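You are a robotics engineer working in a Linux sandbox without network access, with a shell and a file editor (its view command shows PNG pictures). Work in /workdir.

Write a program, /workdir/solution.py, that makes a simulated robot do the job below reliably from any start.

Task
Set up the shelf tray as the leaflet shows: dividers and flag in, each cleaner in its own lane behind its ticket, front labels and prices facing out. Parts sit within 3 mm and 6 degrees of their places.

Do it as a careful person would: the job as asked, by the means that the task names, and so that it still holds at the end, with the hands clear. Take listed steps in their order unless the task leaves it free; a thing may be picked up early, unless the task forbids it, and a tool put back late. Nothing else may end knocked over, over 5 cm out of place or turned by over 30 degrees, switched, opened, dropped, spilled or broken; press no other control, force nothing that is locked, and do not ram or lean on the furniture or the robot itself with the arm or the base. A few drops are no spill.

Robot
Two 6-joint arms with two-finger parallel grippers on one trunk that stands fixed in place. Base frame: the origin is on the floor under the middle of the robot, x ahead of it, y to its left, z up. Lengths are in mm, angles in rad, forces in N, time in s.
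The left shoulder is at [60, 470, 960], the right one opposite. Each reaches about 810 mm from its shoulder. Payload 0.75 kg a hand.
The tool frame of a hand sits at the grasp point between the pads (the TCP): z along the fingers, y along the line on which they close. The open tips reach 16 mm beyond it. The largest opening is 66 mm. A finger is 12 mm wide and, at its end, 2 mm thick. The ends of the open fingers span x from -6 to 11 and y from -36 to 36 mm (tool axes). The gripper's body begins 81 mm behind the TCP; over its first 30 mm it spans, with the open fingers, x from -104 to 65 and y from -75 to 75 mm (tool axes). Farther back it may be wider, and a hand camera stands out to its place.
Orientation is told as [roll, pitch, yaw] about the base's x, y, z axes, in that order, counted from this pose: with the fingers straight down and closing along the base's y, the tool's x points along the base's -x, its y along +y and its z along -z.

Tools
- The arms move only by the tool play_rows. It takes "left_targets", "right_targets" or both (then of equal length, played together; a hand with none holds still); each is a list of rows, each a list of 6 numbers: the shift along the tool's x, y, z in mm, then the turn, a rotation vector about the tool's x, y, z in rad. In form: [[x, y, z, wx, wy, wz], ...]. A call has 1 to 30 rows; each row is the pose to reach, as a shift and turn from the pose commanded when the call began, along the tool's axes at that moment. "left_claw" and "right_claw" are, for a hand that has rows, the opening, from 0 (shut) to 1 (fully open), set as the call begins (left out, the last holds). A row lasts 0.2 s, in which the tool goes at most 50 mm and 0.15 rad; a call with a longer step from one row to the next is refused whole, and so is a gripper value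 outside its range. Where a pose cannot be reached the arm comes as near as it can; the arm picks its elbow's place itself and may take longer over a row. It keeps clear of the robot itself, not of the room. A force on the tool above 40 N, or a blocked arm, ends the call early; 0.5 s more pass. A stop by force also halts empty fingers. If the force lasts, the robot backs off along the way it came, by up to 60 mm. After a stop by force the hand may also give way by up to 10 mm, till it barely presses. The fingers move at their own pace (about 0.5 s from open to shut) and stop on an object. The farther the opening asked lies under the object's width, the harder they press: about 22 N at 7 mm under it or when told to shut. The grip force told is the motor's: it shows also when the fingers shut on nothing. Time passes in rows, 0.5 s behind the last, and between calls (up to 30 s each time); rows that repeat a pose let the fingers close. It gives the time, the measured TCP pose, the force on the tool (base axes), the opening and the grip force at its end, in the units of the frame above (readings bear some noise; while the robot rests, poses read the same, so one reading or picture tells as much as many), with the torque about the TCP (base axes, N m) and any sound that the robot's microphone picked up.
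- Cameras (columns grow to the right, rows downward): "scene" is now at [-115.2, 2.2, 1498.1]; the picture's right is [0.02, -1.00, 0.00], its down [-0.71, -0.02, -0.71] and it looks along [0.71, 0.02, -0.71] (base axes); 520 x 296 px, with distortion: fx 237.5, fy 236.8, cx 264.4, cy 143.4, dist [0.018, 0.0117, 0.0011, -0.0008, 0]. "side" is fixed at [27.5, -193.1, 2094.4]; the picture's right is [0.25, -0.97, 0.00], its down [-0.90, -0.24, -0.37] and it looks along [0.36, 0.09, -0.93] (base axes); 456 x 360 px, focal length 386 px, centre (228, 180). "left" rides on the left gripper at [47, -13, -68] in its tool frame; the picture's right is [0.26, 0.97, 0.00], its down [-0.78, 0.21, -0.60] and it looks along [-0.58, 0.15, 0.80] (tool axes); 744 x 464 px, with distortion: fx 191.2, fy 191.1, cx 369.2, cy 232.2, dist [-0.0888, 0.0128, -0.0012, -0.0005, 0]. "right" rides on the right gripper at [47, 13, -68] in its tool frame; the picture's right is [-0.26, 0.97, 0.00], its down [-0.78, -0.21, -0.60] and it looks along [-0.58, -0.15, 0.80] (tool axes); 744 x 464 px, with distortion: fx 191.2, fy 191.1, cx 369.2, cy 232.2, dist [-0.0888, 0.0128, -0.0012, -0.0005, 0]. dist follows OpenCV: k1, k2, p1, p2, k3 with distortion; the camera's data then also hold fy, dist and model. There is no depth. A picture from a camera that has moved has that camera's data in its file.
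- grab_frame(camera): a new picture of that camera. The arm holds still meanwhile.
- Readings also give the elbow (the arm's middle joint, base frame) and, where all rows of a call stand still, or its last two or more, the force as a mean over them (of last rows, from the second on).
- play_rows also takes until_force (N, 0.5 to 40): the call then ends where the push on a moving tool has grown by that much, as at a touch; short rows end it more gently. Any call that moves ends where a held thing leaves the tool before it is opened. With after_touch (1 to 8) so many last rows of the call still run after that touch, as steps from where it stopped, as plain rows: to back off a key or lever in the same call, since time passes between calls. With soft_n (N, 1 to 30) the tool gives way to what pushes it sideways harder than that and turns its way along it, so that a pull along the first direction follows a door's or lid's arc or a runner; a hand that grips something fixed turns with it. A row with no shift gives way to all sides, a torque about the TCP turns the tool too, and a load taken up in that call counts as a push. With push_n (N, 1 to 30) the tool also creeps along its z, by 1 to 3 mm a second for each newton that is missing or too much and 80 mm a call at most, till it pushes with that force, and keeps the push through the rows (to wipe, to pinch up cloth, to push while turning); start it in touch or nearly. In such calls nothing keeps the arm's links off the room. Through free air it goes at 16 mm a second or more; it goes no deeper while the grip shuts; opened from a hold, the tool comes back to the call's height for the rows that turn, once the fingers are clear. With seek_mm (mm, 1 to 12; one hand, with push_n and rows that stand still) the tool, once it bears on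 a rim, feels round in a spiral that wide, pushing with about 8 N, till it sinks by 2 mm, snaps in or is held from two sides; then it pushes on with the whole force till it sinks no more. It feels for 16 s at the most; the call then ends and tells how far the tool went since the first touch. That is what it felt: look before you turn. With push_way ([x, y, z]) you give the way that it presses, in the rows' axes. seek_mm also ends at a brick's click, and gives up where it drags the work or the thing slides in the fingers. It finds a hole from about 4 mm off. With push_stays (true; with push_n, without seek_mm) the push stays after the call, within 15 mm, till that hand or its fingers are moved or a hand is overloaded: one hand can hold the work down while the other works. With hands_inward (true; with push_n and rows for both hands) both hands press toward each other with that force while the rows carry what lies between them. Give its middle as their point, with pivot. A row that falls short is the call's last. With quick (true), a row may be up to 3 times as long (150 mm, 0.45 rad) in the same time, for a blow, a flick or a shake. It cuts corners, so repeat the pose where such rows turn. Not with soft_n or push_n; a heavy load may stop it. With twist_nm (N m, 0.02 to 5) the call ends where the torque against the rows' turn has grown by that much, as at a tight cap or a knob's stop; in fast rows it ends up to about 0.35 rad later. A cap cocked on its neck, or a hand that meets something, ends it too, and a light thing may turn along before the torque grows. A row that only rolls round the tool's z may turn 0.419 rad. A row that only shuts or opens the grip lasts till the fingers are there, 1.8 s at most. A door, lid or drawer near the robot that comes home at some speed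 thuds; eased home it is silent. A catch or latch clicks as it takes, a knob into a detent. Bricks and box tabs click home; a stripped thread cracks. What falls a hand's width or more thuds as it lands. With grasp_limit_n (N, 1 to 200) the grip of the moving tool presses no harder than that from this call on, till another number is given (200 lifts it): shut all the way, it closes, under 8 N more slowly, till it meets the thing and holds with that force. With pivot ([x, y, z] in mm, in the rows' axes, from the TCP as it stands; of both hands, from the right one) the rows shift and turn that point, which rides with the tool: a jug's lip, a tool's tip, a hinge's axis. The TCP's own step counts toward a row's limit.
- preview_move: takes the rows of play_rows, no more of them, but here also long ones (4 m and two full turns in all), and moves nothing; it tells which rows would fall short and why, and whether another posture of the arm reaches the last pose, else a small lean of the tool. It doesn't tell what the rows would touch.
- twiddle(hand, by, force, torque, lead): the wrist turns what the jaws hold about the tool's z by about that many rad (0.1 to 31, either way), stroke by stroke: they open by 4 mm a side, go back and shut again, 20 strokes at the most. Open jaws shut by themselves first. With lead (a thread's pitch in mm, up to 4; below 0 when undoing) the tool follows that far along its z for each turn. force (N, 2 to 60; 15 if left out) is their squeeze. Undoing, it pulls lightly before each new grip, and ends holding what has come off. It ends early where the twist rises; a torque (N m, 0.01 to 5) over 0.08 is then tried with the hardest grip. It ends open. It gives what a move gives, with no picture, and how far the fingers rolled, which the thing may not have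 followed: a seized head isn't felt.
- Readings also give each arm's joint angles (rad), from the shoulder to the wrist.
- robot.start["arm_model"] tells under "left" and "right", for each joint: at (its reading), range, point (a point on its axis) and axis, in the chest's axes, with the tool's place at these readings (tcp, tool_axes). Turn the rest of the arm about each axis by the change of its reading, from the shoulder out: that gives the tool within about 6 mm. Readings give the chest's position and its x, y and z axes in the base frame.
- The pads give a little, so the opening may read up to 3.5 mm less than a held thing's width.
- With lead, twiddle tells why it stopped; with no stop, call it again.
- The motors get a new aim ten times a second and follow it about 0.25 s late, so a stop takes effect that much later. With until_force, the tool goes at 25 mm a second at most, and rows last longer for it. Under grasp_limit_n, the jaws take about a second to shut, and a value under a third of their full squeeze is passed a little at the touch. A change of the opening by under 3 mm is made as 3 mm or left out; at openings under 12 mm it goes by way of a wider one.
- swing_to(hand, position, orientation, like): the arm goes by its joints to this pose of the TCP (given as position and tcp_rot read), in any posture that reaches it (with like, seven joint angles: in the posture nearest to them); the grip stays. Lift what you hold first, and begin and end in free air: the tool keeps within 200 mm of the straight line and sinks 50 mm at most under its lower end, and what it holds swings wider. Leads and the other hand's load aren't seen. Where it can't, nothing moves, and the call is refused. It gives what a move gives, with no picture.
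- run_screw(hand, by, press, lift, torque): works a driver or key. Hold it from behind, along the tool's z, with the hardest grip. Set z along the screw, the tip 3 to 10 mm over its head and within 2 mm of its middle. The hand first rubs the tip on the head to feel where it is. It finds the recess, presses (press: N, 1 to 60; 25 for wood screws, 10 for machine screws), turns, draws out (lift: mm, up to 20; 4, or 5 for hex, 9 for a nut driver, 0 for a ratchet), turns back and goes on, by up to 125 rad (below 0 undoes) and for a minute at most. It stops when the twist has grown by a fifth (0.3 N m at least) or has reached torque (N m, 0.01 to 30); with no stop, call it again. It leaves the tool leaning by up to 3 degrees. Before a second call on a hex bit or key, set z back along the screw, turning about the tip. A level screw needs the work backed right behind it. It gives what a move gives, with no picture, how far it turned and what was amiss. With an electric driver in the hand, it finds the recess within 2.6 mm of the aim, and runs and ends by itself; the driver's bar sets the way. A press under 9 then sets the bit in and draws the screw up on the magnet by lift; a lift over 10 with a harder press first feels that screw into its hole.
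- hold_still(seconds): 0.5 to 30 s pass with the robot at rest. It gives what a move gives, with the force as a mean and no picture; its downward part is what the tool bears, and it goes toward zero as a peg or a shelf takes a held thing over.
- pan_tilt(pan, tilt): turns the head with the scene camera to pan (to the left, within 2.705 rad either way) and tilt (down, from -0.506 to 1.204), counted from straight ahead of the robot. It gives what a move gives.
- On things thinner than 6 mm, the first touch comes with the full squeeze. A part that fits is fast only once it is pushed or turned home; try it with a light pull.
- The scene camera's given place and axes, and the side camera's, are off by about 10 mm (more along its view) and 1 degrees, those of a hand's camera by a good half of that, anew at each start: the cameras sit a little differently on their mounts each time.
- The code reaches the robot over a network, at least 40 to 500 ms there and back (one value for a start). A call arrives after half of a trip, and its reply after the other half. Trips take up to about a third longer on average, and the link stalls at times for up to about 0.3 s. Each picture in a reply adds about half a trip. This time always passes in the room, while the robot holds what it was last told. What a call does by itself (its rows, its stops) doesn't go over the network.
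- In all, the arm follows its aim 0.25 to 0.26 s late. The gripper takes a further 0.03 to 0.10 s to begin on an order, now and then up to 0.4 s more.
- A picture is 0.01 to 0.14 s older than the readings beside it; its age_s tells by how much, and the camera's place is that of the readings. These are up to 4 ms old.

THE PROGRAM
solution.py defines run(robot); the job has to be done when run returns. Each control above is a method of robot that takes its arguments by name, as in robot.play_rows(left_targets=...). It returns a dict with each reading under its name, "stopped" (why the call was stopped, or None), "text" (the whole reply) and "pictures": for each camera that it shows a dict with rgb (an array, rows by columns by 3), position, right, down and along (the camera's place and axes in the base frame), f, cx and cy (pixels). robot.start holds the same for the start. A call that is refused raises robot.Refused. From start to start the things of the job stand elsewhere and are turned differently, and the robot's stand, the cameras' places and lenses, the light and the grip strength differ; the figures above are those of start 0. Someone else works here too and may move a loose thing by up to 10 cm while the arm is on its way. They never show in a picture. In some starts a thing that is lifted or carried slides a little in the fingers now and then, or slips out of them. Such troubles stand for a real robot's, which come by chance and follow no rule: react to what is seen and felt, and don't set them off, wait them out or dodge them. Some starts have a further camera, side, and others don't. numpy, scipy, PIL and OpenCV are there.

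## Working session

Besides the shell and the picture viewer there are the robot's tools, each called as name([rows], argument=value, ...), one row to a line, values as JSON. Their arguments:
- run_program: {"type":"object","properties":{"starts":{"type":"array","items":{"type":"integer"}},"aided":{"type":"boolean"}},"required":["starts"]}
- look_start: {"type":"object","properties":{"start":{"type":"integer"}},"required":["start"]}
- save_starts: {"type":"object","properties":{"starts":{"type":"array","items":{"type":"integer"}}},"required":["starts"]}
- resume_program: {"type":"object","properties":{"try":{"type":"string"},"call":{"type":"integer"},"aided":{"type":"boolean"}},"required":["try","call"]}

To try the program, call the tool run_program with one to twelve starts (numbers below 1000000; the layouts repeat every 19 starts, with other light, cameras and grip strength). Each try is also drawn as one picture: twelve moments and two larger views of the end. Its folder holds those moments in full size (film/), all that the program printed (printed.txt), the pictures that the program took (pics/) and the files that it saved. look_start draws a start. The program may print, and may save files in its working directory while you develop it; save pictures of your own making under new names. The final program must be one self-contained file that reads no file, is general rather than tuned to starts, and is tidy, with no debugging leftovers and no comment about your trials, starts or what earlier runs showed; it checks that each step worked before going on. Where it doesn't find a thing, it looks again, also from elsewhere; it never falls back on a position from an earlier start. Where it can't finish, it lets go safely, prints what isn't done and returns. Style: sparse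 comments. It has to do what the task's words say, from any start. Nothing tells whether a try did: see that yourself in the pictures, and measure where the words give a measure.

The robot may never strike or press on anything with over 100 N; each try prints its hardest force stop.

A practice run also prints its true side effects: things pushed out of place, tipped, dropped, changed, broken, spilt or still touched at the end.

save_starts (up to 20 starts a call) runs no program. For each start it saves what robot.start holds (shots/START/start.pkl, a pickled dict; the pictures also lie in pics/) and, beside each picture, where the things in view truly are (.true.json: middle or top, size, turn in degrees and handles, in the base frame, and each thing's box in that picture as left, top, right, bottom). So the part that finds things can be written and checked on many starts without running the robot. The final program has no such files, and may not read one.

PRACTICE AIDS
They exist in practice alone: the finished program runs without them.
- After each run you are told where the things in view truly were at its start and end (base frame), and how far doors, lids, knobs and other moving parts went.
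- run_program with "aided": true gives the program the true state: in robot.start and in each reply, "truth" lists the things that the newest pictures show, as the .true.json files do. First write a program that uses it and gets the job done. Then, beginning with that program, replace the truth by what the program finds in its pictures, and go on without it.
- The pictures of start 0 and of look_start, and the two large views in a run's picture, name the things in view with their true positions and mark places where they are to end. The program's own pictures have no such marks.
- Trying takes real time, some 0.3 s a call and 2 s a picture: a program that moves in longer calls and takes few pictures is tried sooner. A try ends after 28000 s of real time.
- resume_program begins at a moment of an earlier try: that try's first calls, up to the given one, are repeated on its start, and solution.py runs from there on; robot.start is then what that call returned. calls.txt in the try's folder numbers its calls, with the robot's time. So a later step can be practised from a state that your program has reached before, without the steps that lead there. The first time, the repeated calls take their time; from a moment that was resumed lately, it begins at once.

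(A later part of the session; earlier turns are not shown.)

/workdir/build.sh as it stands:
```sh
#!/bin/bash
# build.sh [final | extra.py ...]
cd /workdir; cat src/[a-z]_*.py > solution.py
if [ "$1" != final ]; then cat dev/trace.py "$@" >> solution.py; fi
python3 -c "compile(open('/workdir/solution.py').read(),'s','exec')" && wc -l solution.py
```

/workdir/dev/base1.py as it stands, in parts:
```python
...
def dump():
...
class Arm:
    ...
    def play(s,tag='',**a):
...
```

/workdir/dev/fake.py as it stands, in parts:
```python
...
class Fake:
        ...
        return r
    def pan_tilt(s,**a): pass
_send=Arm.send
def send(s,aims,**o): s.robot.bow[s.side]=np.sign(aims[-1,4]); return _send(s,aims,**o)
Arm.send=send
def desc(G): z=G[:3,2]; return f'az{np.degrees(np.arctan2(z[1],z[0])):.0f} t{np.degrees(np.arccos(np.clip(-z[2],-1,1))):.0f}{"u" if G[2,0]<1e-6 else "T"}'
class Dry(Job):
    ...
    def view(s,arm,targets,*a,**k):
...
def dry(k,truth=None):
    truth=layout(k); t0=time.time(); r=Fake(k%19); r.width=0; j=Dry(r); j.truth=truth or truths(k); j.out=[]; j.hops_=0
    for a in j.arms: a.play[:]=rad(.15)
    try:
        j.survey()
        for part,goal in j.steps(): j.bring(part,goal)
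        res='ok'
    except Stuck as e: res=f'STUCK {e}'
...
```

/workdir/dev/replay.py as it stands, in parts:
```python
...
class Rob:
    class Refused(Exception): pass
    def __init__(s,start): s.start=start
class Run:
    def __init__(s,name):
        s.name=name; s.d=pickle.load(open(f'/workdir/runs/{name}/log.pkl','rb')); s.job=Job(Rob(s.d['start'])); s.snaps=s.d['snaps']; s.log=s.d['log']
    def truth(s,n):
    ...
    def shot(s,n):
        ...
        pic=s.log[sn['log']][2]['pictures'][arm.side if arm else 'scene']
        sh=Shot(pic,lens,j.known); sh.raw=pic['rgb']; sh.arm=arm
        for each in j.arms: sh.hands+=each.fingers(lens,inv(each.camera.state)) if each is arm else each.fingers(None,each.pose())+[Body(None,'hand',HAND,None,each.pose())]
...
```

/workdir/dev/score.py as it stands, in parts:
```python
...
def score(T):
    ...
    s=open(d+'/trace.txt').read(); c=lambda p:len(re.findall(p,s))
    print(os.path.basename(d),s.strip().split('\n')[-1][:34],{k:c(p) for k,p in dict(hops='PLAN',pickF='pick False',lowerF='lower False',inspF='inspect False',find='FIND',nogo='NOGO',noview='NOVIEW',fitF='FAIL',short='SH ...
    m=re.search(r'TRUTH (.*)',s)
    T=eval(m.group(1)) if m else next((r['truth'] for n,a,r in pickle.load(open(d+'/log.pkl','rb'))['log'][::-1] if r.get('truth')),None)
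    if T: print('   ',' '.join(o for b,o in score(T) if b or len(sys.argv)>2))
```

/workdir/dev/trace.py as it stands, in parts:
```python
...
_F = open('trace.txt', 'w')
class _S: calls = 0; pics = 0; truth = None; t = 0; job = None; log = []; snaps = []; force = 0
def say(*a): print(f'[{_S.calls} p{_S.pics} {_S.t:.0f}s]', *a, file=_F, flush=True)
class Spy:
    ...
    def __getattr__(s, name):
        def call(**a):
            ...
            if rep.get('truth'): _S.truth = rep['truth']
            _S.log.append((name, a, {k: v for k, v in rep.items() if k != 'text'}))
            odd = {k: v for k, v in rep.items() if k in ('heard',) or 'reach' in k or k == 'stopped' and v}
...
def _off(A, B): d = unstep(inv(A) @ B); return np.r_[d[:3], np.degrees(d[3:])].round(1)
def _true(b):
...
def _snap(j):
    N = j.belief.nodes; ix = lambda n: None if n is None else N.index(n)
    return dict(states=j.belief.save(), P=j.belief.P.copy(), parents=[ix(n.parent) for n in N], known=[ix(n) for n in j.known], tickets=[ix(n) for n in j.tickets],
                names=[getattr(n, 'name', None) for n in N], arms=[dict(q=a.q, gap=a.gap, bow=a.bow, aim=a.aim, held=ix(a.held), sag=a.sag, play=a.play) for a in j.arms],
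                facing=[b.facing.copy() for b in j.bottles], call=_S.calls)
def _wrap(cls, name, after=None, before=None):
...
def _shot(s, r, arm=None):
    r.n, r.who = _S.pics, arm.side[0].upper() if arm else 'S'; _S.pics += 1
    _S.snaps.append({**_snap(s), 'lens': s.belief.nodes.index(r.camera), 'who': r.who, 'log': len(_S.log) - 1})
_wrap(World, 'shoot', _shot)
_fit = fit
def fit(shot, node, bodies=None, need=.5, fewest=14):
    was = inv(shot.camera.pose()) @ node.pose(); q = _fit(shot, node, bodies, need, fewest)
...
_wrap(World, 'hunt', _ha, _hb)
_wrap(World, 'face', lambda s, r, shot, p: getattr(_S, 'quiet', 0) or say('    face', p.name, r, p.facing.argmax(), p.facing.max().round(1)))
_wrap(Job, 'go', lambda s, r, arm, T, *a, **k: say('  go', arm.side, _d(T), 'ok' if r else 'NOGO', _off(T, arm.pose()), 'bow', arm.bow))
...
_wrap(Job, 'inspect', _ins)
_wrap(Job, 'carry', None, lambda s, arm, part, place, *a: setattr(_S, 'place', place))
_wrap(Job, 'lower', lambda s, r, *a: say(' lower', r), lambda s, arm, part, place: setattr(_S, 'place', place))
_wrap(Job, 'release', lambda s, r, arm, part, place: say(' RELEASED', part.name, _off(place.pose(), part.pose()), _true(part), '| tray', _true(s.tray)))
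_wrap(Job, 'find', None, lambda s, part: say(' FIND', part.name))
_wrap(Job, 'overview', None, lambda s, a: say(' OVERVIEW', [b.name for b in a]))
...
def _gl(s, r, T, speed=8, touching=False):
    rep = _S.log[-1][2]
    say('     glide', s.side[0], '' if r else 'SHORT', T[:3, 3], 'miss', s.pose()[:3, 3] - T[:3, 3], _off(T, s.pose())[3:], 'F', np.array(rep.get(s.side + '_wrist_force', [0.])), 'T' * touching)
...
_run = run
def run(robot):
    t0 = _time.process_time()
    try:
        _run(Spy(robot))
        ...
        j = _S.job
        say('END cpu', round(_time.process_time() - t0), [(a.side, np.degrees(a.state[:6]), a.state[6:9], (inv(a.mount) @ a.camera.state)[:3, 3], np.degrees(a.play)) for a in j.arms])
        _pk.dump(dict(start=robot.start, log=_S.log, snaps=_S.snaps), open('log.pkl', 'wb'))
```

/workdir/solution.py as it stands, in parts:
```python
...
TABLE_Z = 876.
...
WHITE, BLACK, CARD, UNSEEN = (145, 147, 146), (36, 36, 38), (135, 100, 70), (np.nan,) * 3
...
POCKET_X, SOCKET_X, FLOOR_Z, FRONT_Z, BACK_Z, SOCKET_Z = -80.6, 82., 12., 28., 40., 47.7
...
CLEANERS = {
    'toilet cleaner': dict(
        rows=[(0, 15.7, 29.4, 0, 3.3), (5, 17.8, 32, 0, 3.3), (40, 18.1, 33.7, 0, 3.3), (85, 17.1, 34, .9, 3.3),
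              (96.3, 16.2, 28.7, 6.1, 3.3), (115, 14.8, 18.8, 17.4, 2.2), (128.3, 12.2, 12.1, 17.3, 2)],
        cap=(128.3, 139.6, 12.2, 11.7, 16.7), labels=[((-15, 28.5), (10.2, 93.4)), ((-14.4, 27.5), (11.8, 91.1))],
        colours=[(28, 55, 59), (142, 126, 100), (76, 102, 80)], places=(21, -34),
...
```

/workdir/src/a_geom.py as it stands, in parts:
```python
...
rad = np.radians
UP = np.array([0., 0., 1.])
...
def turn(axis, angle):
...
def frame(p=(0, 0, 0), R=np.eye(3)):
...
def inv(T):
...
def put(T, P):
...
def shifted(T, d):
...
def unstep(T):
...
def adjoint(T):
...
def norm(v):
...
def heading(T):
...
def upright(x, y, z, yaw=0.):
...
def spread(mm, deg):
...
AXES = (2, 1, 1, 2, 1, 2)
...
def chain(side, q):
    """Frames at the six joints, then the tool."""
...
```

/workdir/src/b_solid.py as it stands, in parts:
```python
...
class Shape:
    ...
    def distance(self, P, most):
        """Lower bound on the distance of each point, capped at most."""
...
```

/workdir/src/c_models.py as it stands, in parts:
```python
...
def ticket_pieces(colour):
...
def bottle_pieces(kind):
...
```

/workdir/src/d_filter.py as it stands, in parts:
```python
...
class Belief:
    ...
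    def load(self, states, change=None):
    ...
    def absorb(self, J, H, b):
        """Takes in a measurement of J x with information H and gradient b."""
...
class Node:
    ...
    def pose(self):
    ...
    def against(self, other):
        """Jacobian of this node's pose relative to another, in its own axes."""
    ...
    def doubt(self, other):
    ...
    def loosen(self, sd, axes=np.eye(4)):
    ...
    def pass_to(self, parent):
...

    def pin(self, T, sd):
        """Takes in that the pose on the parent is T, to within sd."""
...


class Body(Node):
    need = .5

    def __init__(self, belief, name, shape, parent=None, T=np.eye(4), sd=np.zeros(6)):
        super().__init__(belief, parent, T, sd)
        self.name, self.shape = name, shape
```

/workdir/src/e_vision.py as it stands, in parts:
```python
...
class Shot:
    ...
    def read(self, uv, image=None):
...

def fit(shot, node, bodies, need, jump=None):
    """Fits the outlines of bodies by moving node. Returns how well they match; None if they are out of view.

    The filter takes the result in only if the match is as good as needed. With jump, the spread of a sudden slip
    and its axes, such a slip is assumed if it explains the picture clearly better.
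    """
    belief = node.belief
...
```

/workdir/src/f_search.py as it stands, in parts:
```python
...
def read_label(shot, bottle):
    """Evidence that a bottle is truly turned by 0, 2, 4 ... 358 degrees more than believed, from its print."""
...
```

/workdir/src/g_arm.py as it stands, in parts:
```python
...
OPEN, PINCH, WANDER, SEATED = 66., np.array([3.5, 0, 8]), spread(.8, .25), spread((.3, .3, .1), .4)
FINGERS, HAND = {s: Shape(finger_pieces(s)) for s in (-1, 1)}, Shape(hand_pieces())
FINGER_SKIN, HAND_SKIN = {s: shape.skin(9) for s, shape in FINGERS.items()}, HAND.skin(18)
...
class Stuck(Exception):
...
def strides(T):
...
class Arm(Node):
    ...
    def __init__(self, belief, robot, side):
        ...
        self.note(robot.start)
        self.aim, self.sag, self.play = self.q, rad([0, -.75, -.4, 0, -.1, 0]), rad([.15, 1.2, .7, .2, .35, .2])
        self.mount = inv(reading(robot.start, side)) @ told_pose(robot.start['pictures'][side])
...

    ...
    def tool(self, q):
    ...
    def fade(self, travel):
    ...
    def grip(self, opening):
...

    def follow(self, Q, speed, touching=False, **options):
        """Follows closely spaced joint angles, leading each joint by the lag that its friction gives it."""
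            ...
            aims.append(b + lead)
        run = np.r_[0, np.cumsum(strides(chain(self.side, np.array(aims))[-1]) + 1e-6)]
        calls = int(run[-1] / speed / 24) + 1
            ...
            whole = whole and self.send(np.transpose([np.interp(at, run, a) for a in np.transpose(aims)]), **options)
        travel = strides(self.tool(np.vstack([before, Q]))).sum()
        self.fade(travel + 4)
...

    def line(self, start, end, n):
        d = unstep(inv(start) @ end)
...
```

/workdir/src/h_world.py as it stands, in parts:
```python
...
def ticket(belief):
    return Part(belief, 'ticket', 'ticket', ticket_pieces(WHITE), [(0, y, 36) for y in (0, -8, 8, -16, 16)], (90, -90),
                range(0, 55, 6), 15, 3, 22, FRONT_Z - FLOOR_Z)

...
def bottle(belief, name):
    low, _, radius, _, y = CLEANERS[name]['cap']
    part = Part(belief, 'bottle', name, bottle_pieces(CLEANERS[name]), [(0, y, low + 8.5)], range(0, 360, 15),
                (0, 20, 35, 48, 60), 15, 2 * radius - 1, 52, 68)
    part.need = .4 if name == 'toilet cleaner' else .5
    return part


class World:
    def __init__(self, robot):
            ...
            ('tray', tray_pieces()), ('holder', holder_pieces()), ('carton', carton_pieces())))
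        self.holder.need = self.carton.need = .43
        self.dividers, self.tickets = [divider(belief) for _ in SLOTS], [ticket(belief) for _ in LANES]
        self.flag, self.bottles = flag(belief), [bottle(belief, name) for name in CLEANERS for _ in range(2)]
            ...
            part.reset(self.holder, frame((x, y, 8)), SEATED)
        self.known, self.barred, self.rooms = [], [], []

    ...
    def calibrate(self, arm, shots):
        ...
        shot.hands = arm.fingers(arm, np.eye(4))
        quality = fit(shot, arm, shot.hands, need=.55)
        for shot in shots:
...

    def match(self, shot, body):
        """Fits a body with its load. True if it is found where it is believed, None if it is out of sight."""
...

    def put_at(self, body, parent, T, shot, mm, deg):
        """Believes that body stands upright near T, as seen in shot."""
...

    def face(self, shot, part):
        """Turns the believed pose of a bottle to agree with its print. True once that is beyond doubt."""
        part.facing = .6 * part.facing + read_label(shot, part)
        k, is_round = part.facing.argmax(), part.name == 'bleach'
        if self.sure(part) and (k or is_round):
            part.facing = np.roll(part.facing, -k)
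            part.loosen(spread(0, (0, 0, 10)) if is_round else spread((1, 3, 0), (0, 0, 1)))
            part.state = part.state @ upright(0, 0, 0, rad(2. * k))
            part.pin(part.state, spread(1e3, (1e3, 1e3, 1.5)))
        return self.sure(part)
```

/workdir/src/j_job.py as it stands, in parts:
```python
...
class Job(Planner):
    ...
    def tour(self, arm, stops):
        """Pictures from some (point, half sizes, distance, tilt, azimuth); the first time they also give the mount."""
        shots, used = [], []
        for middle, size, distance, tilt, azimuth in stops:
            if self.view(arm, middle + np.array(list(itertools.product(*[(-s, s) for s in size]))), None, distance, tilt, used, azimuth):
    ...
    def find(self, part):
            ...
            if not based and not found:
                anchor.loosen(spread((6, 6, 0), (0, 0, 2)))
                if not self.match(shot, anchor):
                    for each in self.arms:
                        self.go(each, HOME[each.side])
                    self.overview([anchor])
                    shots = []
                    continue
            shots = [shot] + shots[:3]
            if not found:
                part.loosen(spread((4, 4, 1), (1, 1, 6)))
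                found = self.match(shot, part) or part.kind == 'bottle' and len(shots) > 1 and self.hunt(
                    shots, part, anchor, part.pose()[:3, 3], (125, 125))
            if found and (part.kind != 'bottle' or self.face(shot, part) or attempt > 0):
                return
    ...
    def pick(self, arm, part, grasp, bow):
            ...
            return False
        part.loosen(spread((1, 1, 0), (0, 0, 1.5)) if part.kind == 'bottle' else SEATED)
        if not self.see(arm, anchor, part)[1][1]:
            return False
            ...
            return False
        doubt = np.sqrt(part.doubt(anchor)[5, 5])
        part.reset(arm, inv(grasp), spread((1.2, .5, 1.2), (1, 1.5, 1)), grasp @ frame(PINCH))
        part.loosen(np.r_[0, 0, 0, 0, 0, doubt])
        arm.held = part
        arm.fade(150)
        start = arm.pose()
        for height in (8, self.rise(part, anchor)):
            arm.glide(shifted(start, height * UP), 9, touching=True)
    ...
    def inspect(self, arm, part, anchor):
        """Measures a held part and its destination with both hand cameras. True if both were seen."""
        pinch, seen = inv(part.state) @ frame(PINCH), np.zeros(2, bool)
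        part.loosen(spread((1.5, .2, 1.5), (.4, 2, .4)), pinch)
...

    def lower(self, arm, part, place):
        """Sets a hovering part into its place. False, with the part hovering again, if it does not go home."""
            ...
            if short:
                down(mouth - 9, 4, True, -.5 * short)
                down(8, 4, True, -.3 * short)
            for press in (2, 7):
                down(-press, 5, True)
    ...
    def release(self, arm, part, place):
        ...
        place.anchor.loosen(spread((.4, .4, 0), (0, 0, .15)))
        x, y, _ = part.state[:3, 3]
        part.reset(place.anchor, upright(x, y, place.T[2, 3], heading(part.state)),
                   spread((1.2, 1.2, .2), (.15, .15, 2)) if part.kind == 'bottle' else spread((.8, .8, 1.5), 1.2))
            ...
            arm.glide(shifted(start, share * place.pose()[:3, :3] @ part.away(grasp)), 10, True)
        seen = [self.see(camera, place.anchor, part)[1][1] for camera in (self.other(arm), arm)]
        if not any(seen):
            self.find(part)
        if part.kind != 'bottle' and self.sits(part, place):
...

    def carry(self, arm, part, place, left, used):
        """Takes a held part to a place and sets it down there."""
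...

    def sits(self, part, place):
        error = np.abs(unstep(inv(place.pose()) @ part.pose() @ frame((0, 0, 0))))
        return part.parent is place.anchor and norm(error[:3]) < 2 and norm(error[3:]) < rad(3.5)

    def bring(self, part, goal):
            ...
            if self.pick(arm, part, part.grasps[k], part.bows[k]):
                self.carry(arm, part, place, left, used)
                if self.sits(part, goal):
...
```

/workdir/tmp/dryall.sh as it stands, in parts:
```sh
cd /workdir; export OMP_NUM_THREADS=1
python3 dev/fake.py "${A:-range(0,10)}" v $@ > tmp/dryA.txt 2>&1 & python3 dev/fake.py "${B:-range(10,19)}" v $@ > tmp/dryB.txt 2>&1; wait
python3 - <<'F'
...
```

View /workdir/start0/pics/000_scene.png

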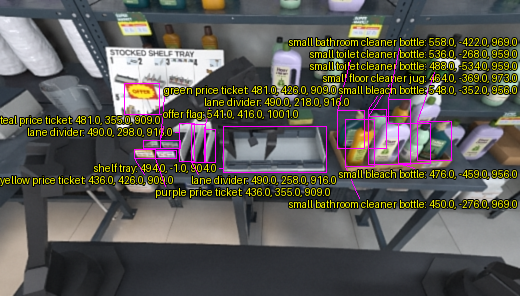

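```bash
cd /workdir && cat tmp/plant.py | head -40; cat > tmp/plant5.py <<'E'
exec(open('/workdir/dev/lab.py').read())
out=pickle.load(open('tmp/plant.pkl','rb')); f=lambda v:' '.join(f'{x:5.2f}' for x in v)
def levers(side,q):
    F=chain(side,q); P=np.array([F[k][:3,3] for k in (2,3,6)])
    return np.array([np.cross(P-T[:3,3],-UP)@T[:3,a]*(np.array([2,3,6])>j) for j,(T,a) in enumerate(zip(F,AXES))])/1000
D=[]
for name in out:
  for side in ('left','right'):
    R=[r for r in out[name] if r['side']==side]
    for a,r in zip(R,R[1:]):
        if r['path'] is None or r['F'][2]>6: continue
        P=np.vstack([a['aim'],r['path']]); dq=np.degrees(r['q']-a['q']); 
        last=np.degrees(P[-1]-P[max(0,len(P)-7)])
        s=np.where((np.abs(dq)>.25)&(np.sign(last)==np.sign(dq))&(np.abs(last)>.2)&(np.sign(P[-1]-P[-3])==np.sign(dq)),np.sign(dq),0)
        D.append(dict(s=s,lag=np.degrees(r['aim']-r['q']),L=levers(side,r['q']),held=19.5<r['gap']<26.4 and not 21.7<r['gap']<22.3,gap=r['gap'],name=name))
C={}
for j in range(6):
    E=[d for d in D if d['s'][j] and not d['held']]; s=np.array([d['s'][j] for d in E]); y=np.array([d['lag'][j] for d in E]); g=np.array([d['L'][j]@[.8,.6,1] for d in E])
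    A=np.c_[s,np.ones(len(s)),s*np.abs(g),g]; w=np.ones(len(y))
    for _ in range(6): c=np.linalg.lstsq(A*w[:,None],y*w,rcond=1e-3)[0]; e=y-A@c; w=1/np.sqrt(1+(e/.3)**2)
    C[j]=c; print(j+1,len(E),f(c),round(1.48*np.median(np.abs(e)),2))
    if j in (1,2,4):
      for lo,hi in ((19.5,21.7),(22.3,23.5),(23.5,26.4)):
        E=[d for d in D if d['s'][j] and d['held'] and lo<d['gap']<hi]; s=np.array([d['s'][j] for d in E]); y=np.array([d['lag'][j] for d in E]); res=[]
        for m in np.arange(0,.8,.05):
            g=np.array([d['L'][j]@[.8,.6,1+m] for d in E]); res.append(np.mean(np.minimum(np.abs(y-np.c_[s,np.ones(len(s)),s*np.abs(g),g]@c),.6)))
        print('   held',lo,len(E),'m',np.argmin(res)*.05,round(min(res),2),round(res[0],2))
E
OMP_NUM_THREADS=1 python3 tmp/plant5.py
```

```text
exec(open('/workdir/dev/replay.py').read())
out={}
for name in sys.argv[1:]:
    d=pickle.load(open(f'runs/{name}/log.pkl','rb')); cmd={}; rows=[]; gap={}
    for i,(n,a,r) in enumerate(d['log']):
        for side in ('left','right'):
            if n=='swing_to' and a['hand']==side:
                o=a['orientation']; cmd[side]=frame(a['position'],turn(2,o[2])@turn(1,o[1])@turn(0,o[0])@DOWN); R=None
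            elif n=='play_rows' and side+'_targets' in a:
                R=np.array([cmd[side]@step(np.array(x)) for x in a[side+'_targets']]); cmd[side]=R[-1]
            else: continue
            bow=-1 if r[side+'_joint angles'][5]<0 else 1; T=reading(r,side); q=joints(side,T,bow); aim=joints(side,cmd[side],bow)
            J=np.array([np.r_[np.cross(F[:3,ax],T[:3,3]-F[:3,3])/1000,F[:3,ax]] for F,ax in zip(chain(side,q),AXES)])
            tau=J@np.r_[r[side+'_wrist_force'],r[side+'_moment']]
            rows.append(dict(i=i,side=side,q=q,aim=aim,tau=tau,path=None if R is None else joints(side,R,bow),gap=r[side+'_finger_gap'],t=r['time_s'],F=r[side+'_wrist_force'],qr=np.delete(r[side+'_joint angles'],2),claw=a.get(side+'_claw')))
    out[name]=rows
pickle.dump(out,open('tmp/plant.pkl','wb'))
import matplotlib; matplotlib.use('Agg'); import matplotlib.pyplot as plt
f,ax=plt.subplots(4,6,figsize=(18,11))
for k,(name,side) in enumerate([(n,s) for n in list(out)[:2] for s in ('left','right')]):
    R=[r for r in out[name] if r['side']==side]; q=np.array([r['q'] for r in R]); lag=np.degrees(np.array([r['aim'] for r in R])-q); tau=np.array([r['tau'] for r in R])
    reach=norm((chain(side,q)[-1][:,:3,3]-SHOULDER[side])[:,:2])
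    for j in range(6): ax[k,j].scatter(lag[:,j],tau[:,j],c=reach,s=5); ax[k,j].set_title(f'{name} {side} q{j+1}',fontsize=8)
plt.tight_layout(); plt.savefig('tmp/a.png',dpi=80)
1 409  0.14  0.01  0.00  0.00 0.14
2 866  0.14 -0.01  0.70 -1.21 0.16
   held 19.5 64 m 0.30000000000000004 0.14 0.23
   held 22.3 101 m 0.45 0.17 0.34
   held 23.5 102 m 0.35000000000000003 0.13 0.26
3 1169  0.15  0.06  0.44 -0.97 0.24
   held 19.5 123 m 0.75 0.24 0.31
   held 22.3 191 m 0.55 0.24 0.29
   held 23.5 206 m 0.5 0.21 0.25
4 815  0.08  0.01  0.71 -2.34 0.2
5 1140  0.15 -0.01  0.34 -0.77 0.24
   held 19.5 131 m 0.15000000000000002 0.2 0.2
   held 22.3 195 m 0.75 0.24 0.25
   held 23.5 207 m 0.6000000000000001 0.2 0.21
6 1034  0.14 -0.01  0.00  0.00 0.25
```

```bash
cd /workdir && python3 - <<'E'
import re
def sub(path, a, b, n=1):
    s=open(path).read(); assert s.count(a)>=1, (path,a); assert n!=1 or s.count(a)==1,(path,a,s.count(a)); open(path,'w').write(s.replace(a,b))
def between(path, a, b, new):
    s=open(path).read(); i=s.index(a); j=s.index(b,i) if b else len(s); open(path,'w').write(s[:i]+new+s[j:])

# filter
between('src/d_filter.py','    def pin(self','\n\nclass Body','''    def pin(self, T, sd, axes=np.eye(4)):
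        """Takes in that the pose on the parent is T, to within sd."""
        H = np.diag(1 / np.square(sd))
        self.belief.absorb(adjoint(inv(axes)) @ self.against(self.parent), H, H @ unstep(inv(self.state @ axes) @ T @ axes))
''')

# arm
g='src/g_arm.py'
sub(g,"FINGERS, HAND =","DROOP, DRAG = rad([0, 1.21, .95, 2.3, .77, 0]), rad([0, .7, .44, .7, .34, 0])\nFINGERS, HAND =")
sub(g,"self.aim, self.sag, self.play = self.q, rad([0, -.75, -.4, 0, -.1, 0]), rad([.15, 1.2, .7, .2, .35, .2])","self.aim, self.bias = self.q, np.zeros(6)")
between(g,'    def follow(self','        run = np.r_[0, np.cumsum(strides','''    def lag(self, Q):
        """Middle and half width of the band in which weight and friction let each joint trail its aim."""
        frames, masses = chain(self.side, Q), {2: .8, 3: .6, 6: 1.45 if self.held and self.held.kind == 'bottle' else 1}
        load = np.transpose([sum(m * (np.cross(UP, frames[k][:, :3, 3] - T[:, :3, 3]) * T[:, :3, axis]).sum(1)
                                 for k, m in masses.items() if k > j) for j, (T, axis) in enumerate(zip(frames, AXES))]) / 1000
        return self.bias - DROOP * load, rad(.14) + DRAG * np.abs(load)

    def follow(self, Q, speed, touching=False, **options):
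        """Follows closely spaced joint angles, leading each joint by its lag."""
        Q, aims = np.vstack([self.q, Q]), [self.aim]
        middle, half = self.lag(Q)
        side = np.clip((self.aim - self.q - middle[0]) / half[0], -1, 1)
        for k in range(1, len(Q)):
            side = np.clip(side + 25 * (Q[k] - Q[k - 1]) / half[k], -1, 1)
            aims.append(Q[k] + middle[k] + side * half[k])
''')
between(g,'        travel = strides(self.tool(np.vstack([before','    def line(self','''        self.fade(strides(self.tool(Q)).sum() + 4)
        if whole and not touching:
            self.bias = self.bias + .15 * (np.abs(side) > .99) * np.clip(Q[-1] - self.q, -.01, .01)
        return whole

''')

# world
h='src/h_world.py'
sub(h,"""    return Part(belief, 'ticket', 'ticket', ticket_pieces(WHITE), [(0, y, 36) for y in (0, -8, 8, -16, 16)], (90, -90),
                range(0, 55, 6), 15, 3, 22, FRONT_Z - FLOOR_Z)""","""    return Part(belief, 'ticket', 'ticket', ticket_pieces(WHITE), [(0, y, 36) for y in (0, -8, 8, -16, 16)], (90, -90),
                range(0, 55, 6), 15, 3, 22, FRONT_Z - FLOOR_Z)""")
sub(h,"""    part = Part(belief, 'bottle', name, bottle_pieces(CLEANERS[name]), [(0, y, low + 8.5)], range(0, 360, 15),
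                (0, 20, 35, 48, 60), 15, 2 * radius - 1, 52, 68)
    part.need = .4 if name == 'toilet cleaner' else .5
    return part
""","""    return Part(belief, 'bottle', name, bottle_pieces(CLEANERS[name]), [(0, y, low + 8.5)], range(0, 360, 15),
                (0, 20, 35, 48, 60), 15, 2 * radius - 1, 52, 68)
""")
sub(h,"        self.holder.need = self.carton.need = .43\n","")
sub('src/d_filter.py',"""class Body(Node):
    need = .5

    def __init__(self, belief, name, shape, parent=None, T=np.eye(4), sd=np.zeros(6)):
        super().__init__(belief, parent, T, sd)
        self.name, self.shape = name, shape
""","""class Body(Node):
    def __init__(self, belief, name, shape, parent=None, T=np.eye(4), sd=np.zeros(6)):
        super().__init__(belief, parent, T, sd)
        self.name, self.shape = name, shape

    @property
    def need(self):
        \"\"\"The share of its outline that has to show in a picture; less for things of little contrast.\"\"\"
        return {'holder': .4, 'carton': .4, 'toilet cleaner': .4, 'flag': .35, 'teal ticket': .3}.get(self.name, .5)
""")
between(h,'    def match(self, shot, body)','    def put_at','''    def slip(self, body):
        """Spread and axes of a sudden move that a body may have made."""
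        if body.parent in self.arms:
            x, _, z = body.parent.pose()[2, :3]
            return spread((4, .5, 9), (1.5, 8, 1.5)), inv(body.state) @ frame(PINCH, turn(1, np.arctan2(x, z)))
        return spread((4, 4, 1), (1, 1, 8)) if isinstance(body, Part) else spread((6, 6, 0), (0, 0, 2)), np.eye(4)

    def match(self, shot, body):
        """Fits a body with its load. True if it is found near where it is believed, None if it is out of sight."""
        quality = fit(shot, body, [part for part in self.group(body) if part in self.known], body.need, self.slip(body))
        return None if quality is None else quality >= body.need

''')
sub(h,"fit(shot, arm, shot.hands, need=.55)","fit(shot, arm, shot.hands, .55)")
between(h,'    def face(self, shot, part)',None,'''    def face(self, shot, part):
        """Turns the believed pose of a bottle to agree with its print. True once that is beyond doubt."""
        evidence = read_label(shot, part)
        if evidence.any():
            part.facing = .85 * part.facing + maximum_filter1d(evidence, 7, mode='wrap') + .1 * evidence
        if not self.sure(part):
            return False
        k = (part.facing.argmax() + 90) % 180 - 90
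        if abs(k) > 6:
            part.facing, evidence = np.roll(part.facing, -k), np.roll(evidence, -k)
            part.loosen(spread(0, (0, 0, 10)) if part.name == 'bleach' else spread((1, 3, 0), (0, 0, 1)))
            part.state = part.state @ upright(0, 0, 0, rad(2. * k))
        near = np.arange(-8, 9)
        k = near[evidence[near].argmax()]
        if part.name == 'bleach' and abs(k) < 8 and evidence[k] > max(3, .7 * evidence.max()):
            before = part.state
            part.pin(before @ upright(0, 0, 0, rad(2. * k)), spread(1e3, (1e3, 1e3, 1.5 + 8 / evidence[k])))
            part.facing = np.roll(part.facing, -round(heading(inv(before) @ part.state) / rad(2)))
        return True
''')

# job
j='src/j_job.py'
sub(j,"""                anchor.loosen(spread((6, 6, 0), (0, 0, 2)))
                if not self.match(shot, anchor):
                    for each in self.arms:
                        self.go(each, HOME[each.side])
                    self.overview([anchor])
                    shots = []
                    continue
            shots = [shot] + shots[:3]
            if not found:
                part.loosen(spread((4, 4, 1), (1, 1, 6)))
                found = self.match(shot, part) or part.kind == 'bottle' and len(shots) > 1 and self.hunt(
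                    shots, part, anchor, part.pose()[:3, 3], (125, 125))
""","""                for each in self.arms:
                    self.go(each, HOME[each.side])
                self.overview([anchor])
                shots = []
                continue
            shots = [shot] + shots[:3]
            if not found and part.kind == 'bottle' and len(shots) > 1:
                found = self.hunt(shots, part, anchor, part.pose()[:3, 3], (125, 125))
""")
sub(j,"""        part.loosen(spread((1, 1, 0), (0, 0, 1.5)) if part.kind == 'bottle' else SEATED)
""","""        part.loosen(spread((.7, .7, 0), (0, 0, 1)) if part.kind == 'bottle' else SEATED)
""")
between(j,"        doubt = np.sqrt(part.doubt(anchor)[5, 5])","        arm.held = part","""        pads, twist = frame(put(grasp, PINCH), np.c_[np.cross(grasp[:3, 1], UP), grasp[:3, 1], UP]), part.kind == 'bottle'
        part.pass_to(arm)
        part.loosen(spread((.7, 5, .7), (4, 1, 1.2 if twist else 4)), pads)
        part.pin(inv(grasp), spread((1e3, .35, 1e3), (.7, 1e3, 1e3 if twist else .7)), pads)
""")
between(j,"        pinch, seen = inv(part.state) @ frame(PINCH)","    def lower(self","""        part.loosen(spread((.4, .1, .4), (.15, .5, .15)), inv(part.state) @ frame(PINCH))
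        return self.compare(arm, part, anchor).all()

    def compare(self, arm, part, anchor):
        \"\"\"Whether either hand camera finds the anchor and the part; a slip that one of them sees is checked again.\"\"\"
        seen = np.zeros(2, bool)
        for _ in range(2):
            jumps = part.jumps + anchor.jumps
            for camera in (self.other(arm), arm):
                shot, found = self.see(camera, anchor, part)
                seen |= np.array(found, bool)
                if part.kind == 'bottle' and found[1]:
                    self.face(shot, part)
            if part.jumps + anchor.jumps == jumps:
                break
        return seen

""")
sub(j,"""                down(mouth - 9, 4, True, -.5 * short)
                down(8, 4, True, -.3 * short)
""","""                down(mouth - 9, 4, True, -.15 * short)
                down(8, 4, True, -.15 * short)
""")
between(j,"        x, y, _ = part.state[:3, 3]\n","        start = arm.pose()\n        for share in (.3, 1)","""        part.loosen(spread((.7, .7, 20), (20, 20, 1.2)))
        part.pin(upright(*part.state[:2, 3], place.T[2, 3], heading(part.state)),
                 spread((1e3, 1e3, .2), (.15, .15, 1e3)) if part.kind == 'bottle' else spread((1e3, 1e3, 1.5), (1.2, 1.2, 1e3)))
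""")
sub(j,"""        seen = [self.see(camera, place.anchor, part)[1][1] for camera in (self.other(arm), arm)]
        if not any(seen):
""","""        if not self.compare(arm, part, place.anchor)[1]:
""")
sub(j,"inv(place.pose()) @ part.pose() @ frame((0, 0, 0)))","inv(place.pose()) @ part.pose())")

t='dev/trace.py'
between(t,'def fit(shot, node','def _hb','''def fit(shot, node, bodies, need, jump=None):
    was, n = inv(shot.camera.pose()) @ node.pose(), node.jumps; q = _fit(shot, node, bodies, need, jump)
    if not getattr(_S, 'quiet', 0):
        say(f"    fit {getattr(shot,'who','')}{getattr(shot,'n','')} {getattr(node,'name','mount')} q={q if q is None else round(q,2)}", 'FAIL' if q is not None and q < need else 'JUMP' if node.jumps > n else '', _off(was, inv(shot.camera.pose()) @ node.pose()) if q and q >= need else '')
    return q
''')
sub(t,", sag=a.sag, play=a.play)",", bias=a.bias)")
sub(t,"np.degrees(a.play)","np.degrees(a.bias)")
sub(t,"say('    face', p.name, r, p.facing.argmax(), p.facing.max().round(1))","say('    face', p.name, r, p.facing.argmax(), p.facing.max().round(1), _true(p))")
sub(t,"        _pk.dump(dict(start","        if _S.truth: say('TRUTH', _S.truth)\n        _pk.dump(dict(start")
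f='dev/fake.py'
sub(f,"    def pan_tilt(s,**a): pass","    def pan_tilt(s,**a): pass\n    class Refused(Exception): pass\n    def swing_to(s,**a): raise s.Refused")
sub(f,"    for a in j.arms: a.play[:]=rad(.15)\n","")
sub(f,"Arm.send=send","Arm.send=send\nArm.lag=lambda s,Q:(0*Q,0*Q+1e-4)")
sub('dev/score.py',"short='SHORT'","short='SHORT',jump='JUMP'")
E
./build.sh && A="[0]" B="[31]" bash tmp/dryall.sh
```

```text
1803 solution.py
0 ok tray [494.  -1.] hops 23 calls 450 rows 3361 pics 239 14s
31 STUCK no grasp reaches both the part and its place tray [502.87  -6.62] hops 11 calls 227 rows 1756 pics 119 8s
      5u>az3 t35u 5,2 | divi:L az-6 t35u>az3 t35u 1,0 | gree:L az-96 t36u>az-87 t36u@t121 2,3 | gree:L az-87 t30u>az-87 t30u@t-44 1,2 | gree:R az93 t12u>az93 t12u 1,1 | purp:L az-96 t30u>az-87 t30u 1,2 | yell:L az-96 t18u>az-87 t18u 1,1 | teal:L az84 t18u>az93 t18u 1,3 | flag:L az-6 t80u>az3 t80u 2,3 FLIP
```

```bash
cd /workdir && ls runs/011_start7/pics | head -8; ls runs/011_start7/pics | wc -l; du -sh runs/011_start7/*; head -12 runs/011_start7/calls.txt | cut -c1-150; tail -2 runs/011_start7/trace.txt | cut -c1-400; cat runs/011_start7/printed.txt | head; free -m; cat dev/show.py
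```

```text
000_left.json
000_left.png
000_right.json
000_right.png
000_scene.json
000_scene.png
000_side.json
000_side.png
502
20K	runs/011_start7/calls.txt
2.8M	runs/011_start7/film
1.5M	runs/011_start7/film.png
347M	runs/011_start7/log.pkl
117M	runs/011_start7/pics
4.0K	runs/011_start7/printed.txt
92K	runs/011_start7/solution.py
128K	runs/011_start7/trace.txt
1 1.7 s swing_to
2 4.1 s play_rows
3 5.0 s swing_to
4 8.2 s play_rows
5 9.4 s pan_tilt
6 9.6 s grab_frame
7 13.6 s play_rows
8 13.7 s grab_frame
9 17.2 s play_rows
10 17.3 s grab_frame
11 21.2 s play_rows
12 21.4 s grab_frame
[836 p247 1448s]   go right [ 225. -520. 1210.] az-10 t25u ok [ 3.4  1.1 -7.   0.2 -1.1 -0.5] bow 1
[836 p247 1448s] END cpu 86 [('left', array([-1.7,  0.5, -0.3,  4.2, -0. , -3.7]), array([-0.6, -0.6,  1.5]), array([-4.9, -5.6,  4.3]), array([0.4, 1.3, 0.6, 0.6, 0.1, 0.4])), ('right', array([ 0.3,  0.1, -0.4, -1.2,  1.5, -2.5]), array([-0.3,  0.2,  1.4]), array([-1.7,  9.8,  2.9]), array([0.3, 1.2, 0.6, 0.2, 0.5, 0.6]))]
The tray is set up.
               total        used        free      shared  buff/cache   available
Mem:            3984         355        3489          13         368        3629
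Swap:              0           0           0
import pickle,sys,numpy as np,cv2
def sheet(ims,path,cols=2,scale=1):
    h=max(i.shape[0] for i in ims); w=max(i.shape[1] for i in ims)
    rows=(len(ims)+cols-1)//cols
    W=np.zeros((rows*h,cols*w,3),np.uint8)
    for k,i in enumerate(ims): W[(k//cols)*h:(k//cols)*h+i.shape[0],(k%cols)*w:(k%cols)*w+i.shape[1]]=i
    if scale!=1: W=cv2.resize(W,None,fx=scale,fy=scale,interpolation=cv2.INTER_CUBIC if scale>1 else cv2.INTER_AREA)
    cv2.imwrite(path,W[:,:,::-1])
def load(path):
    out=[]
    for tag,r,last in pickle.load(open(path,'rb')):
        (cam,p),=r['pictures'].items()
        out.append((tag,cam,p,last,r.get('truth')))
    return out
```

```bash
cd /workdir && ls runs/011_start7/pics | sed -n '9,16p;499,502p'; python3 - <<'E'
import pickle,numpy as np,cv2,glob
d=pickle.load(open('/workdir/runs/011_start7/log.pkl','rb'))
for n in (0,1,100):
    sn=d['snaps'][n]; p=list(d['log'][sn['log']][2]['pictures'].items())[0]
    f=f'/workdir/runs/011_start7/pics/{n+1:03d}_{p[0]}.png'
    im=cv2.imread(f); print(n,sn['log'],f,None if im is None else np.abs(im[...,::-1].astype(int)-p[1]['rgb']).max(), sn['P'].shape)
E
```

```text
007_scene.json
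007_scene.png
009_left.json
009_left.png
012_left.json
012_left.png
014_left.json
014_left.png
893_left.json
893_left.png
894_right.json
894_right.png
0 5 /workdir/runs/011_start7/pics/001_scene.png None (222, 222)
1 7 /workdir/runs/011_start7/pics/002_left.png None (222, 222)
100 303 /workdir/runs/011_start7/pics/101_left.png None (222, 222)[ WARN:0@0.640] global loadsave.cpp:275 findDecoder imread_('/workdir/runs/011_start7/pics/001_scene.png'): can't open/read file: check file path/integrity
[ WARN:0@0.640] global loadsave.cpp:275 findDecoder imread_('/workdir/runs/011_start7/pics/002_left.png'): can't open/read file: check file path/integrity
[ WARN:0@0.640] global loadsave.cpp:275 findDecoder imread_('/workdir/runs/011_start7/pics/101_left.png'): can't open/read file: check file path/integrity
```

```bash
cd /workdir && cat > dev/ed.py <<'E'
def sub(path, a, b, n=1):
    s=open(path).read(); assert s.count(a)>=1, (path,a); assert n!=1 or s.count(a)==1,(path,a,s.count(a)); open(path,'w').write(s.replace(a,b))
def between(path, a, b, new):
    s=open(path).read(); i=s.index(a); j=s.index(b,i) if b else len(s); open(path,'w').write(s[:i]+new+s[j:])
import glob
a,b,c,d,e,f,g,h,i,j=sorted(glob.glob('/workdir/src/[a-j]_*.py'))[:10]
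t='/workdir/dev/trace.py'
E
python3 - <<'E'
exec(open('/workdir/dev/ed.py').read())
sub(t,"_S.log.append((name, a, {k: v for k, v in rep.items() if k != 'text'}))","""_S.last = rep; _S.n += 1
            _pk.dump(('log', (name, a, {k: {c: {x: y for x, y in p.items() if x != 'rgb'} for c, p in v.items()} if k == 'pictures' else v for k, v in rep.items() if k != 'text'})), _L); _L.flush()""")
sub(t,"class _S: calls = 0;","_L = open('log.pkl', 'wb')\nclass _S: n = 0; calls = 0;")
sub(t,"_S.snaps.append({**_snap(s), 'lens': s.belief.nodes.index(r.camera), 'who': r.who, 'log': len(_S.log) - 1})","_pk.dump(('snap', {**_snap(s), 'lens': s.belief.nodes.index(r.camera), 'who': r.who, 'log': _S.n - 1}), _L)")
sub(t,"P=j.belief.P.copy()","P=j.belief.P.astype(np.float32)")
sub(t,"rep = _S.log[-1][2]","rep = _S.last")
sub(t,"        _pk.dump(dict(start=robot.start, log=_S.log, snaps=_S.snaps), open('log.pkl', 'wb'))\n","        _L.close()\n")
sub(t,"    t0 = _time.process_time()\n","    t0 = _time.process_time(); _pk.dump(('start', robot.start), _L)\n")
r='dev/replay.py'
sub(r,"s.name=name; s.d=pickle.load(open(f'/workdir/runs/{name}/log.pkl','rb')); s.job","s.name=name; s.d=read_log(name); s.files=sorted(glob.glob(f'/workdir/runs/{name}/pics/*.png'),key=lambda p:int(os.path.basename(p).split('_')[0])); s.files=[p for p in s.files if '/000_' not in p]; s.job")
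sub(r,"class Run:","""def read_log(name):
    F=open(f'/workdir/runs/{name}/log.pkl','rb'); x=pickle.load(F)
    if isinstance(x,dict): return x
    d=dict(start=x[1],log=[],snaps=[])
    while True:
        try: k,v=pickle.load(F)
        except Exception: return d
        d['log' if k=='log' else 'snaps'].append(v)
class Run:""")
sub(r,"        sh=Shot(pic,lens,j.known)","        if 'rgb' not in pic: pic=dict(pic,rgb=cv2.imread(s.files[n])[...,::-1])\n        sh=Shot(pic,lens,j.known)")
sub('dev/score.py',"    T=eval(m.group(1)) if m else next((r['truth'] for n,a,r in pickle.load(open(d+'/log.pkl','rb'))['log'][::-1] if r.get('truth')),None)","    T=eval(m.group(1)) if m else None")
sub('dev/score.py',"s.strip().split('\\n')[-1][:34]","re.findall(r'.*END cpu \\d+|.*$',s.strip())[0][:34]")

between(j,"    def carry(self","    def sits(self","""    def carry(self, arm, part, place, left, used, origin):
        \"\"\"Takes a held part to a place and sets it down there, or else back at its origin.\"\"\"
        for attempt in range(8):
            arrived = self.go(arm, place.pose(self.rise(part, place.anchor)) @ inv(part.state))
            if not self.holds(arm):
                arm.held = None
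                raise Stuck('it slipped out of the hand')
            seen = self.inspect(arm, part, place.anchor)
            best = self.choose(arm, part, place, left) if attempt < 4 else origin
            if arrived and seen and best is place and self.lower(arm, part, place):
                return self.release(arm, part, place)
            if not seen and attempt % 2:
                self.go(self.other(arm), HOME[self.other(arm).side])
                self.overview([place.anchor])
            place = best
            self.post(arm, part, place, inv(part.state), arm.bow, used)
        raise Stuck('it does not go into its place')

    def let_go(self, arm):
        \"\"\"Lowers what a hand still holds onto whatever lies below it, and opens the hand.\"\"\"
        part, others = arm.held, [body for body in self.known if body is not arm.held]
        P = put(part.pose(), part.skin)
        for drop in np.arange(0, P[:, 2].min() - TABLE_Z + 2, 2):
            if min(body.shape.distance(put(inv(body.pose()), P - drop * UP), 5).min() for body in others) < 0:
                break
        start = arm.pose()
        arm.glide(shifted(start, -drop * UP), 5, True)
        arm.grip(part.opening)
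        arm.held = None
        part.pass_to(None)
        arm.glide(shifted(arm.pose(), 50 * UP), 8, True)

""")
sub(j,"""            used = []
            self.post(arm, part, place, part.grasps[k]""","""            used, origin = [], Place(part.parent, part.state)
            self.post(arm, part, place, part.grasps[k]""")
sub(j,"self.carry(arm, part, place, left, used)","self.carry(arm, part, place, left, used, origin)")
between(j,"def run(robot)",None,"""    def attempt(self, part, goal):
        try:
            self.bring(part, goal)
        except Stuck as why:
            self.undone[part] = why
            for arm in self.arms:
                if arm.held:
                    self.let_go(arm)

    def review(self, goals):
        \"\"\"Looks at the tray from both sides. Returns the parts that are not seen in their places.\"\"\"
        seen = set()
        for arm, side in ((self.left, 1), (self.right, -1)):
            used = []
            for y, tilt in ((90, 50), (0, 35)):
                targets = put(self.tray.pose(), list(itertools.product((-85, 0), (side * y - 60, side * y + 60), (60, 120))))
                if self.view(arm, targets, None, 230, tilt, used):
                    shot, _ = self.see(arm, self.tray)
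                    seen |= {part for part in goals if self.match(shot, part)}
            self.go(arm, HOME[arm.side])
        return [part for part, goal in goals.items() if not self.sits(part, goal, 2.6) or part not in seen]

    def work(self):
        self.survey()
        goals = {}
        for part, goal in self.steps():
            goals[part] = goal
            self.attempt(part, goal)
        self.review(goals)


def run(robot):
    job = Job(robot)
    try:
        job.work()
        undone = [f'{part.name} ({why})' for part, why in job.undone.items()]
    except Stuck as why:
        undone = [f'everything ({why})']
    for arm in job.arms:
        job.go(arm, HOME[arm.side])
    print('Not done: ' + '; '.join(undone) if undone else 'The tray is set up.')
""")
s=open(j).read().replace("\n\n\n    def attempt","\n\n    def attempt"); open(j,'w').write(s)
sub(j,"def sits(self, part, place):","def sits(self, part, place, within=2.):")
sub(j,"norm(error[:3]) < 2 and","norm(error[:3]) < within and")
sub(h,"self.known, self.barred, self.rooms = [], [], []","self.known, self.barred, self.rooms, self.undone = [], [], [], {}")
sub(t,"_wrap(Job, 'find',","_wrap(Job, 'review', lambda s, r, goals: say('REVIEW', [(p.name, _off(goals[p].pose(), p.pose())) for p in r]), lambda s, goals: say('REVIEWING'))\n_wrap(Job, 'let_go', None, lambda s, arm: say(' LETGO'))\n_wrap(Job, 'find',")
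sub(t,"lambda s, arm, part, place, *a: setattr","lambda s, arm, part, place, *a: setattr")
sub('dev/fake.py',"        for part,goal in j.steps(): j.bring(part,goal)\n","        goals={}\n        for part,goal in j.steps(): j.bring(part,goal); goals[part]=goal\n        j.review(goals)\n")
E
./build.sh && A="[0,1,2]" B="[3,4,5]" bash tmp/dryall.sh
```

```text
1847 solution.py
0 ok tray [494.  -1.] hops 23 calls 456 rows 3465 pics 243 14s
1 ok tray [501.  55.] hops 23 calls 448 rows 3277 pics 243 13s
2 ok tray [450. 142.] hops 20 calls 403 rows 3137 pics 213 13s
3 ok tray [471. -22.] hops 22 calls 440 rows 3462 pics 233 14s
4 ok tray [506.  40.] hops 24 calls 473 rows 3535 pics 253 14s
5 ok tray [435.  37.] hops 23 calls 451 rows 3286 pics 243 14s
```

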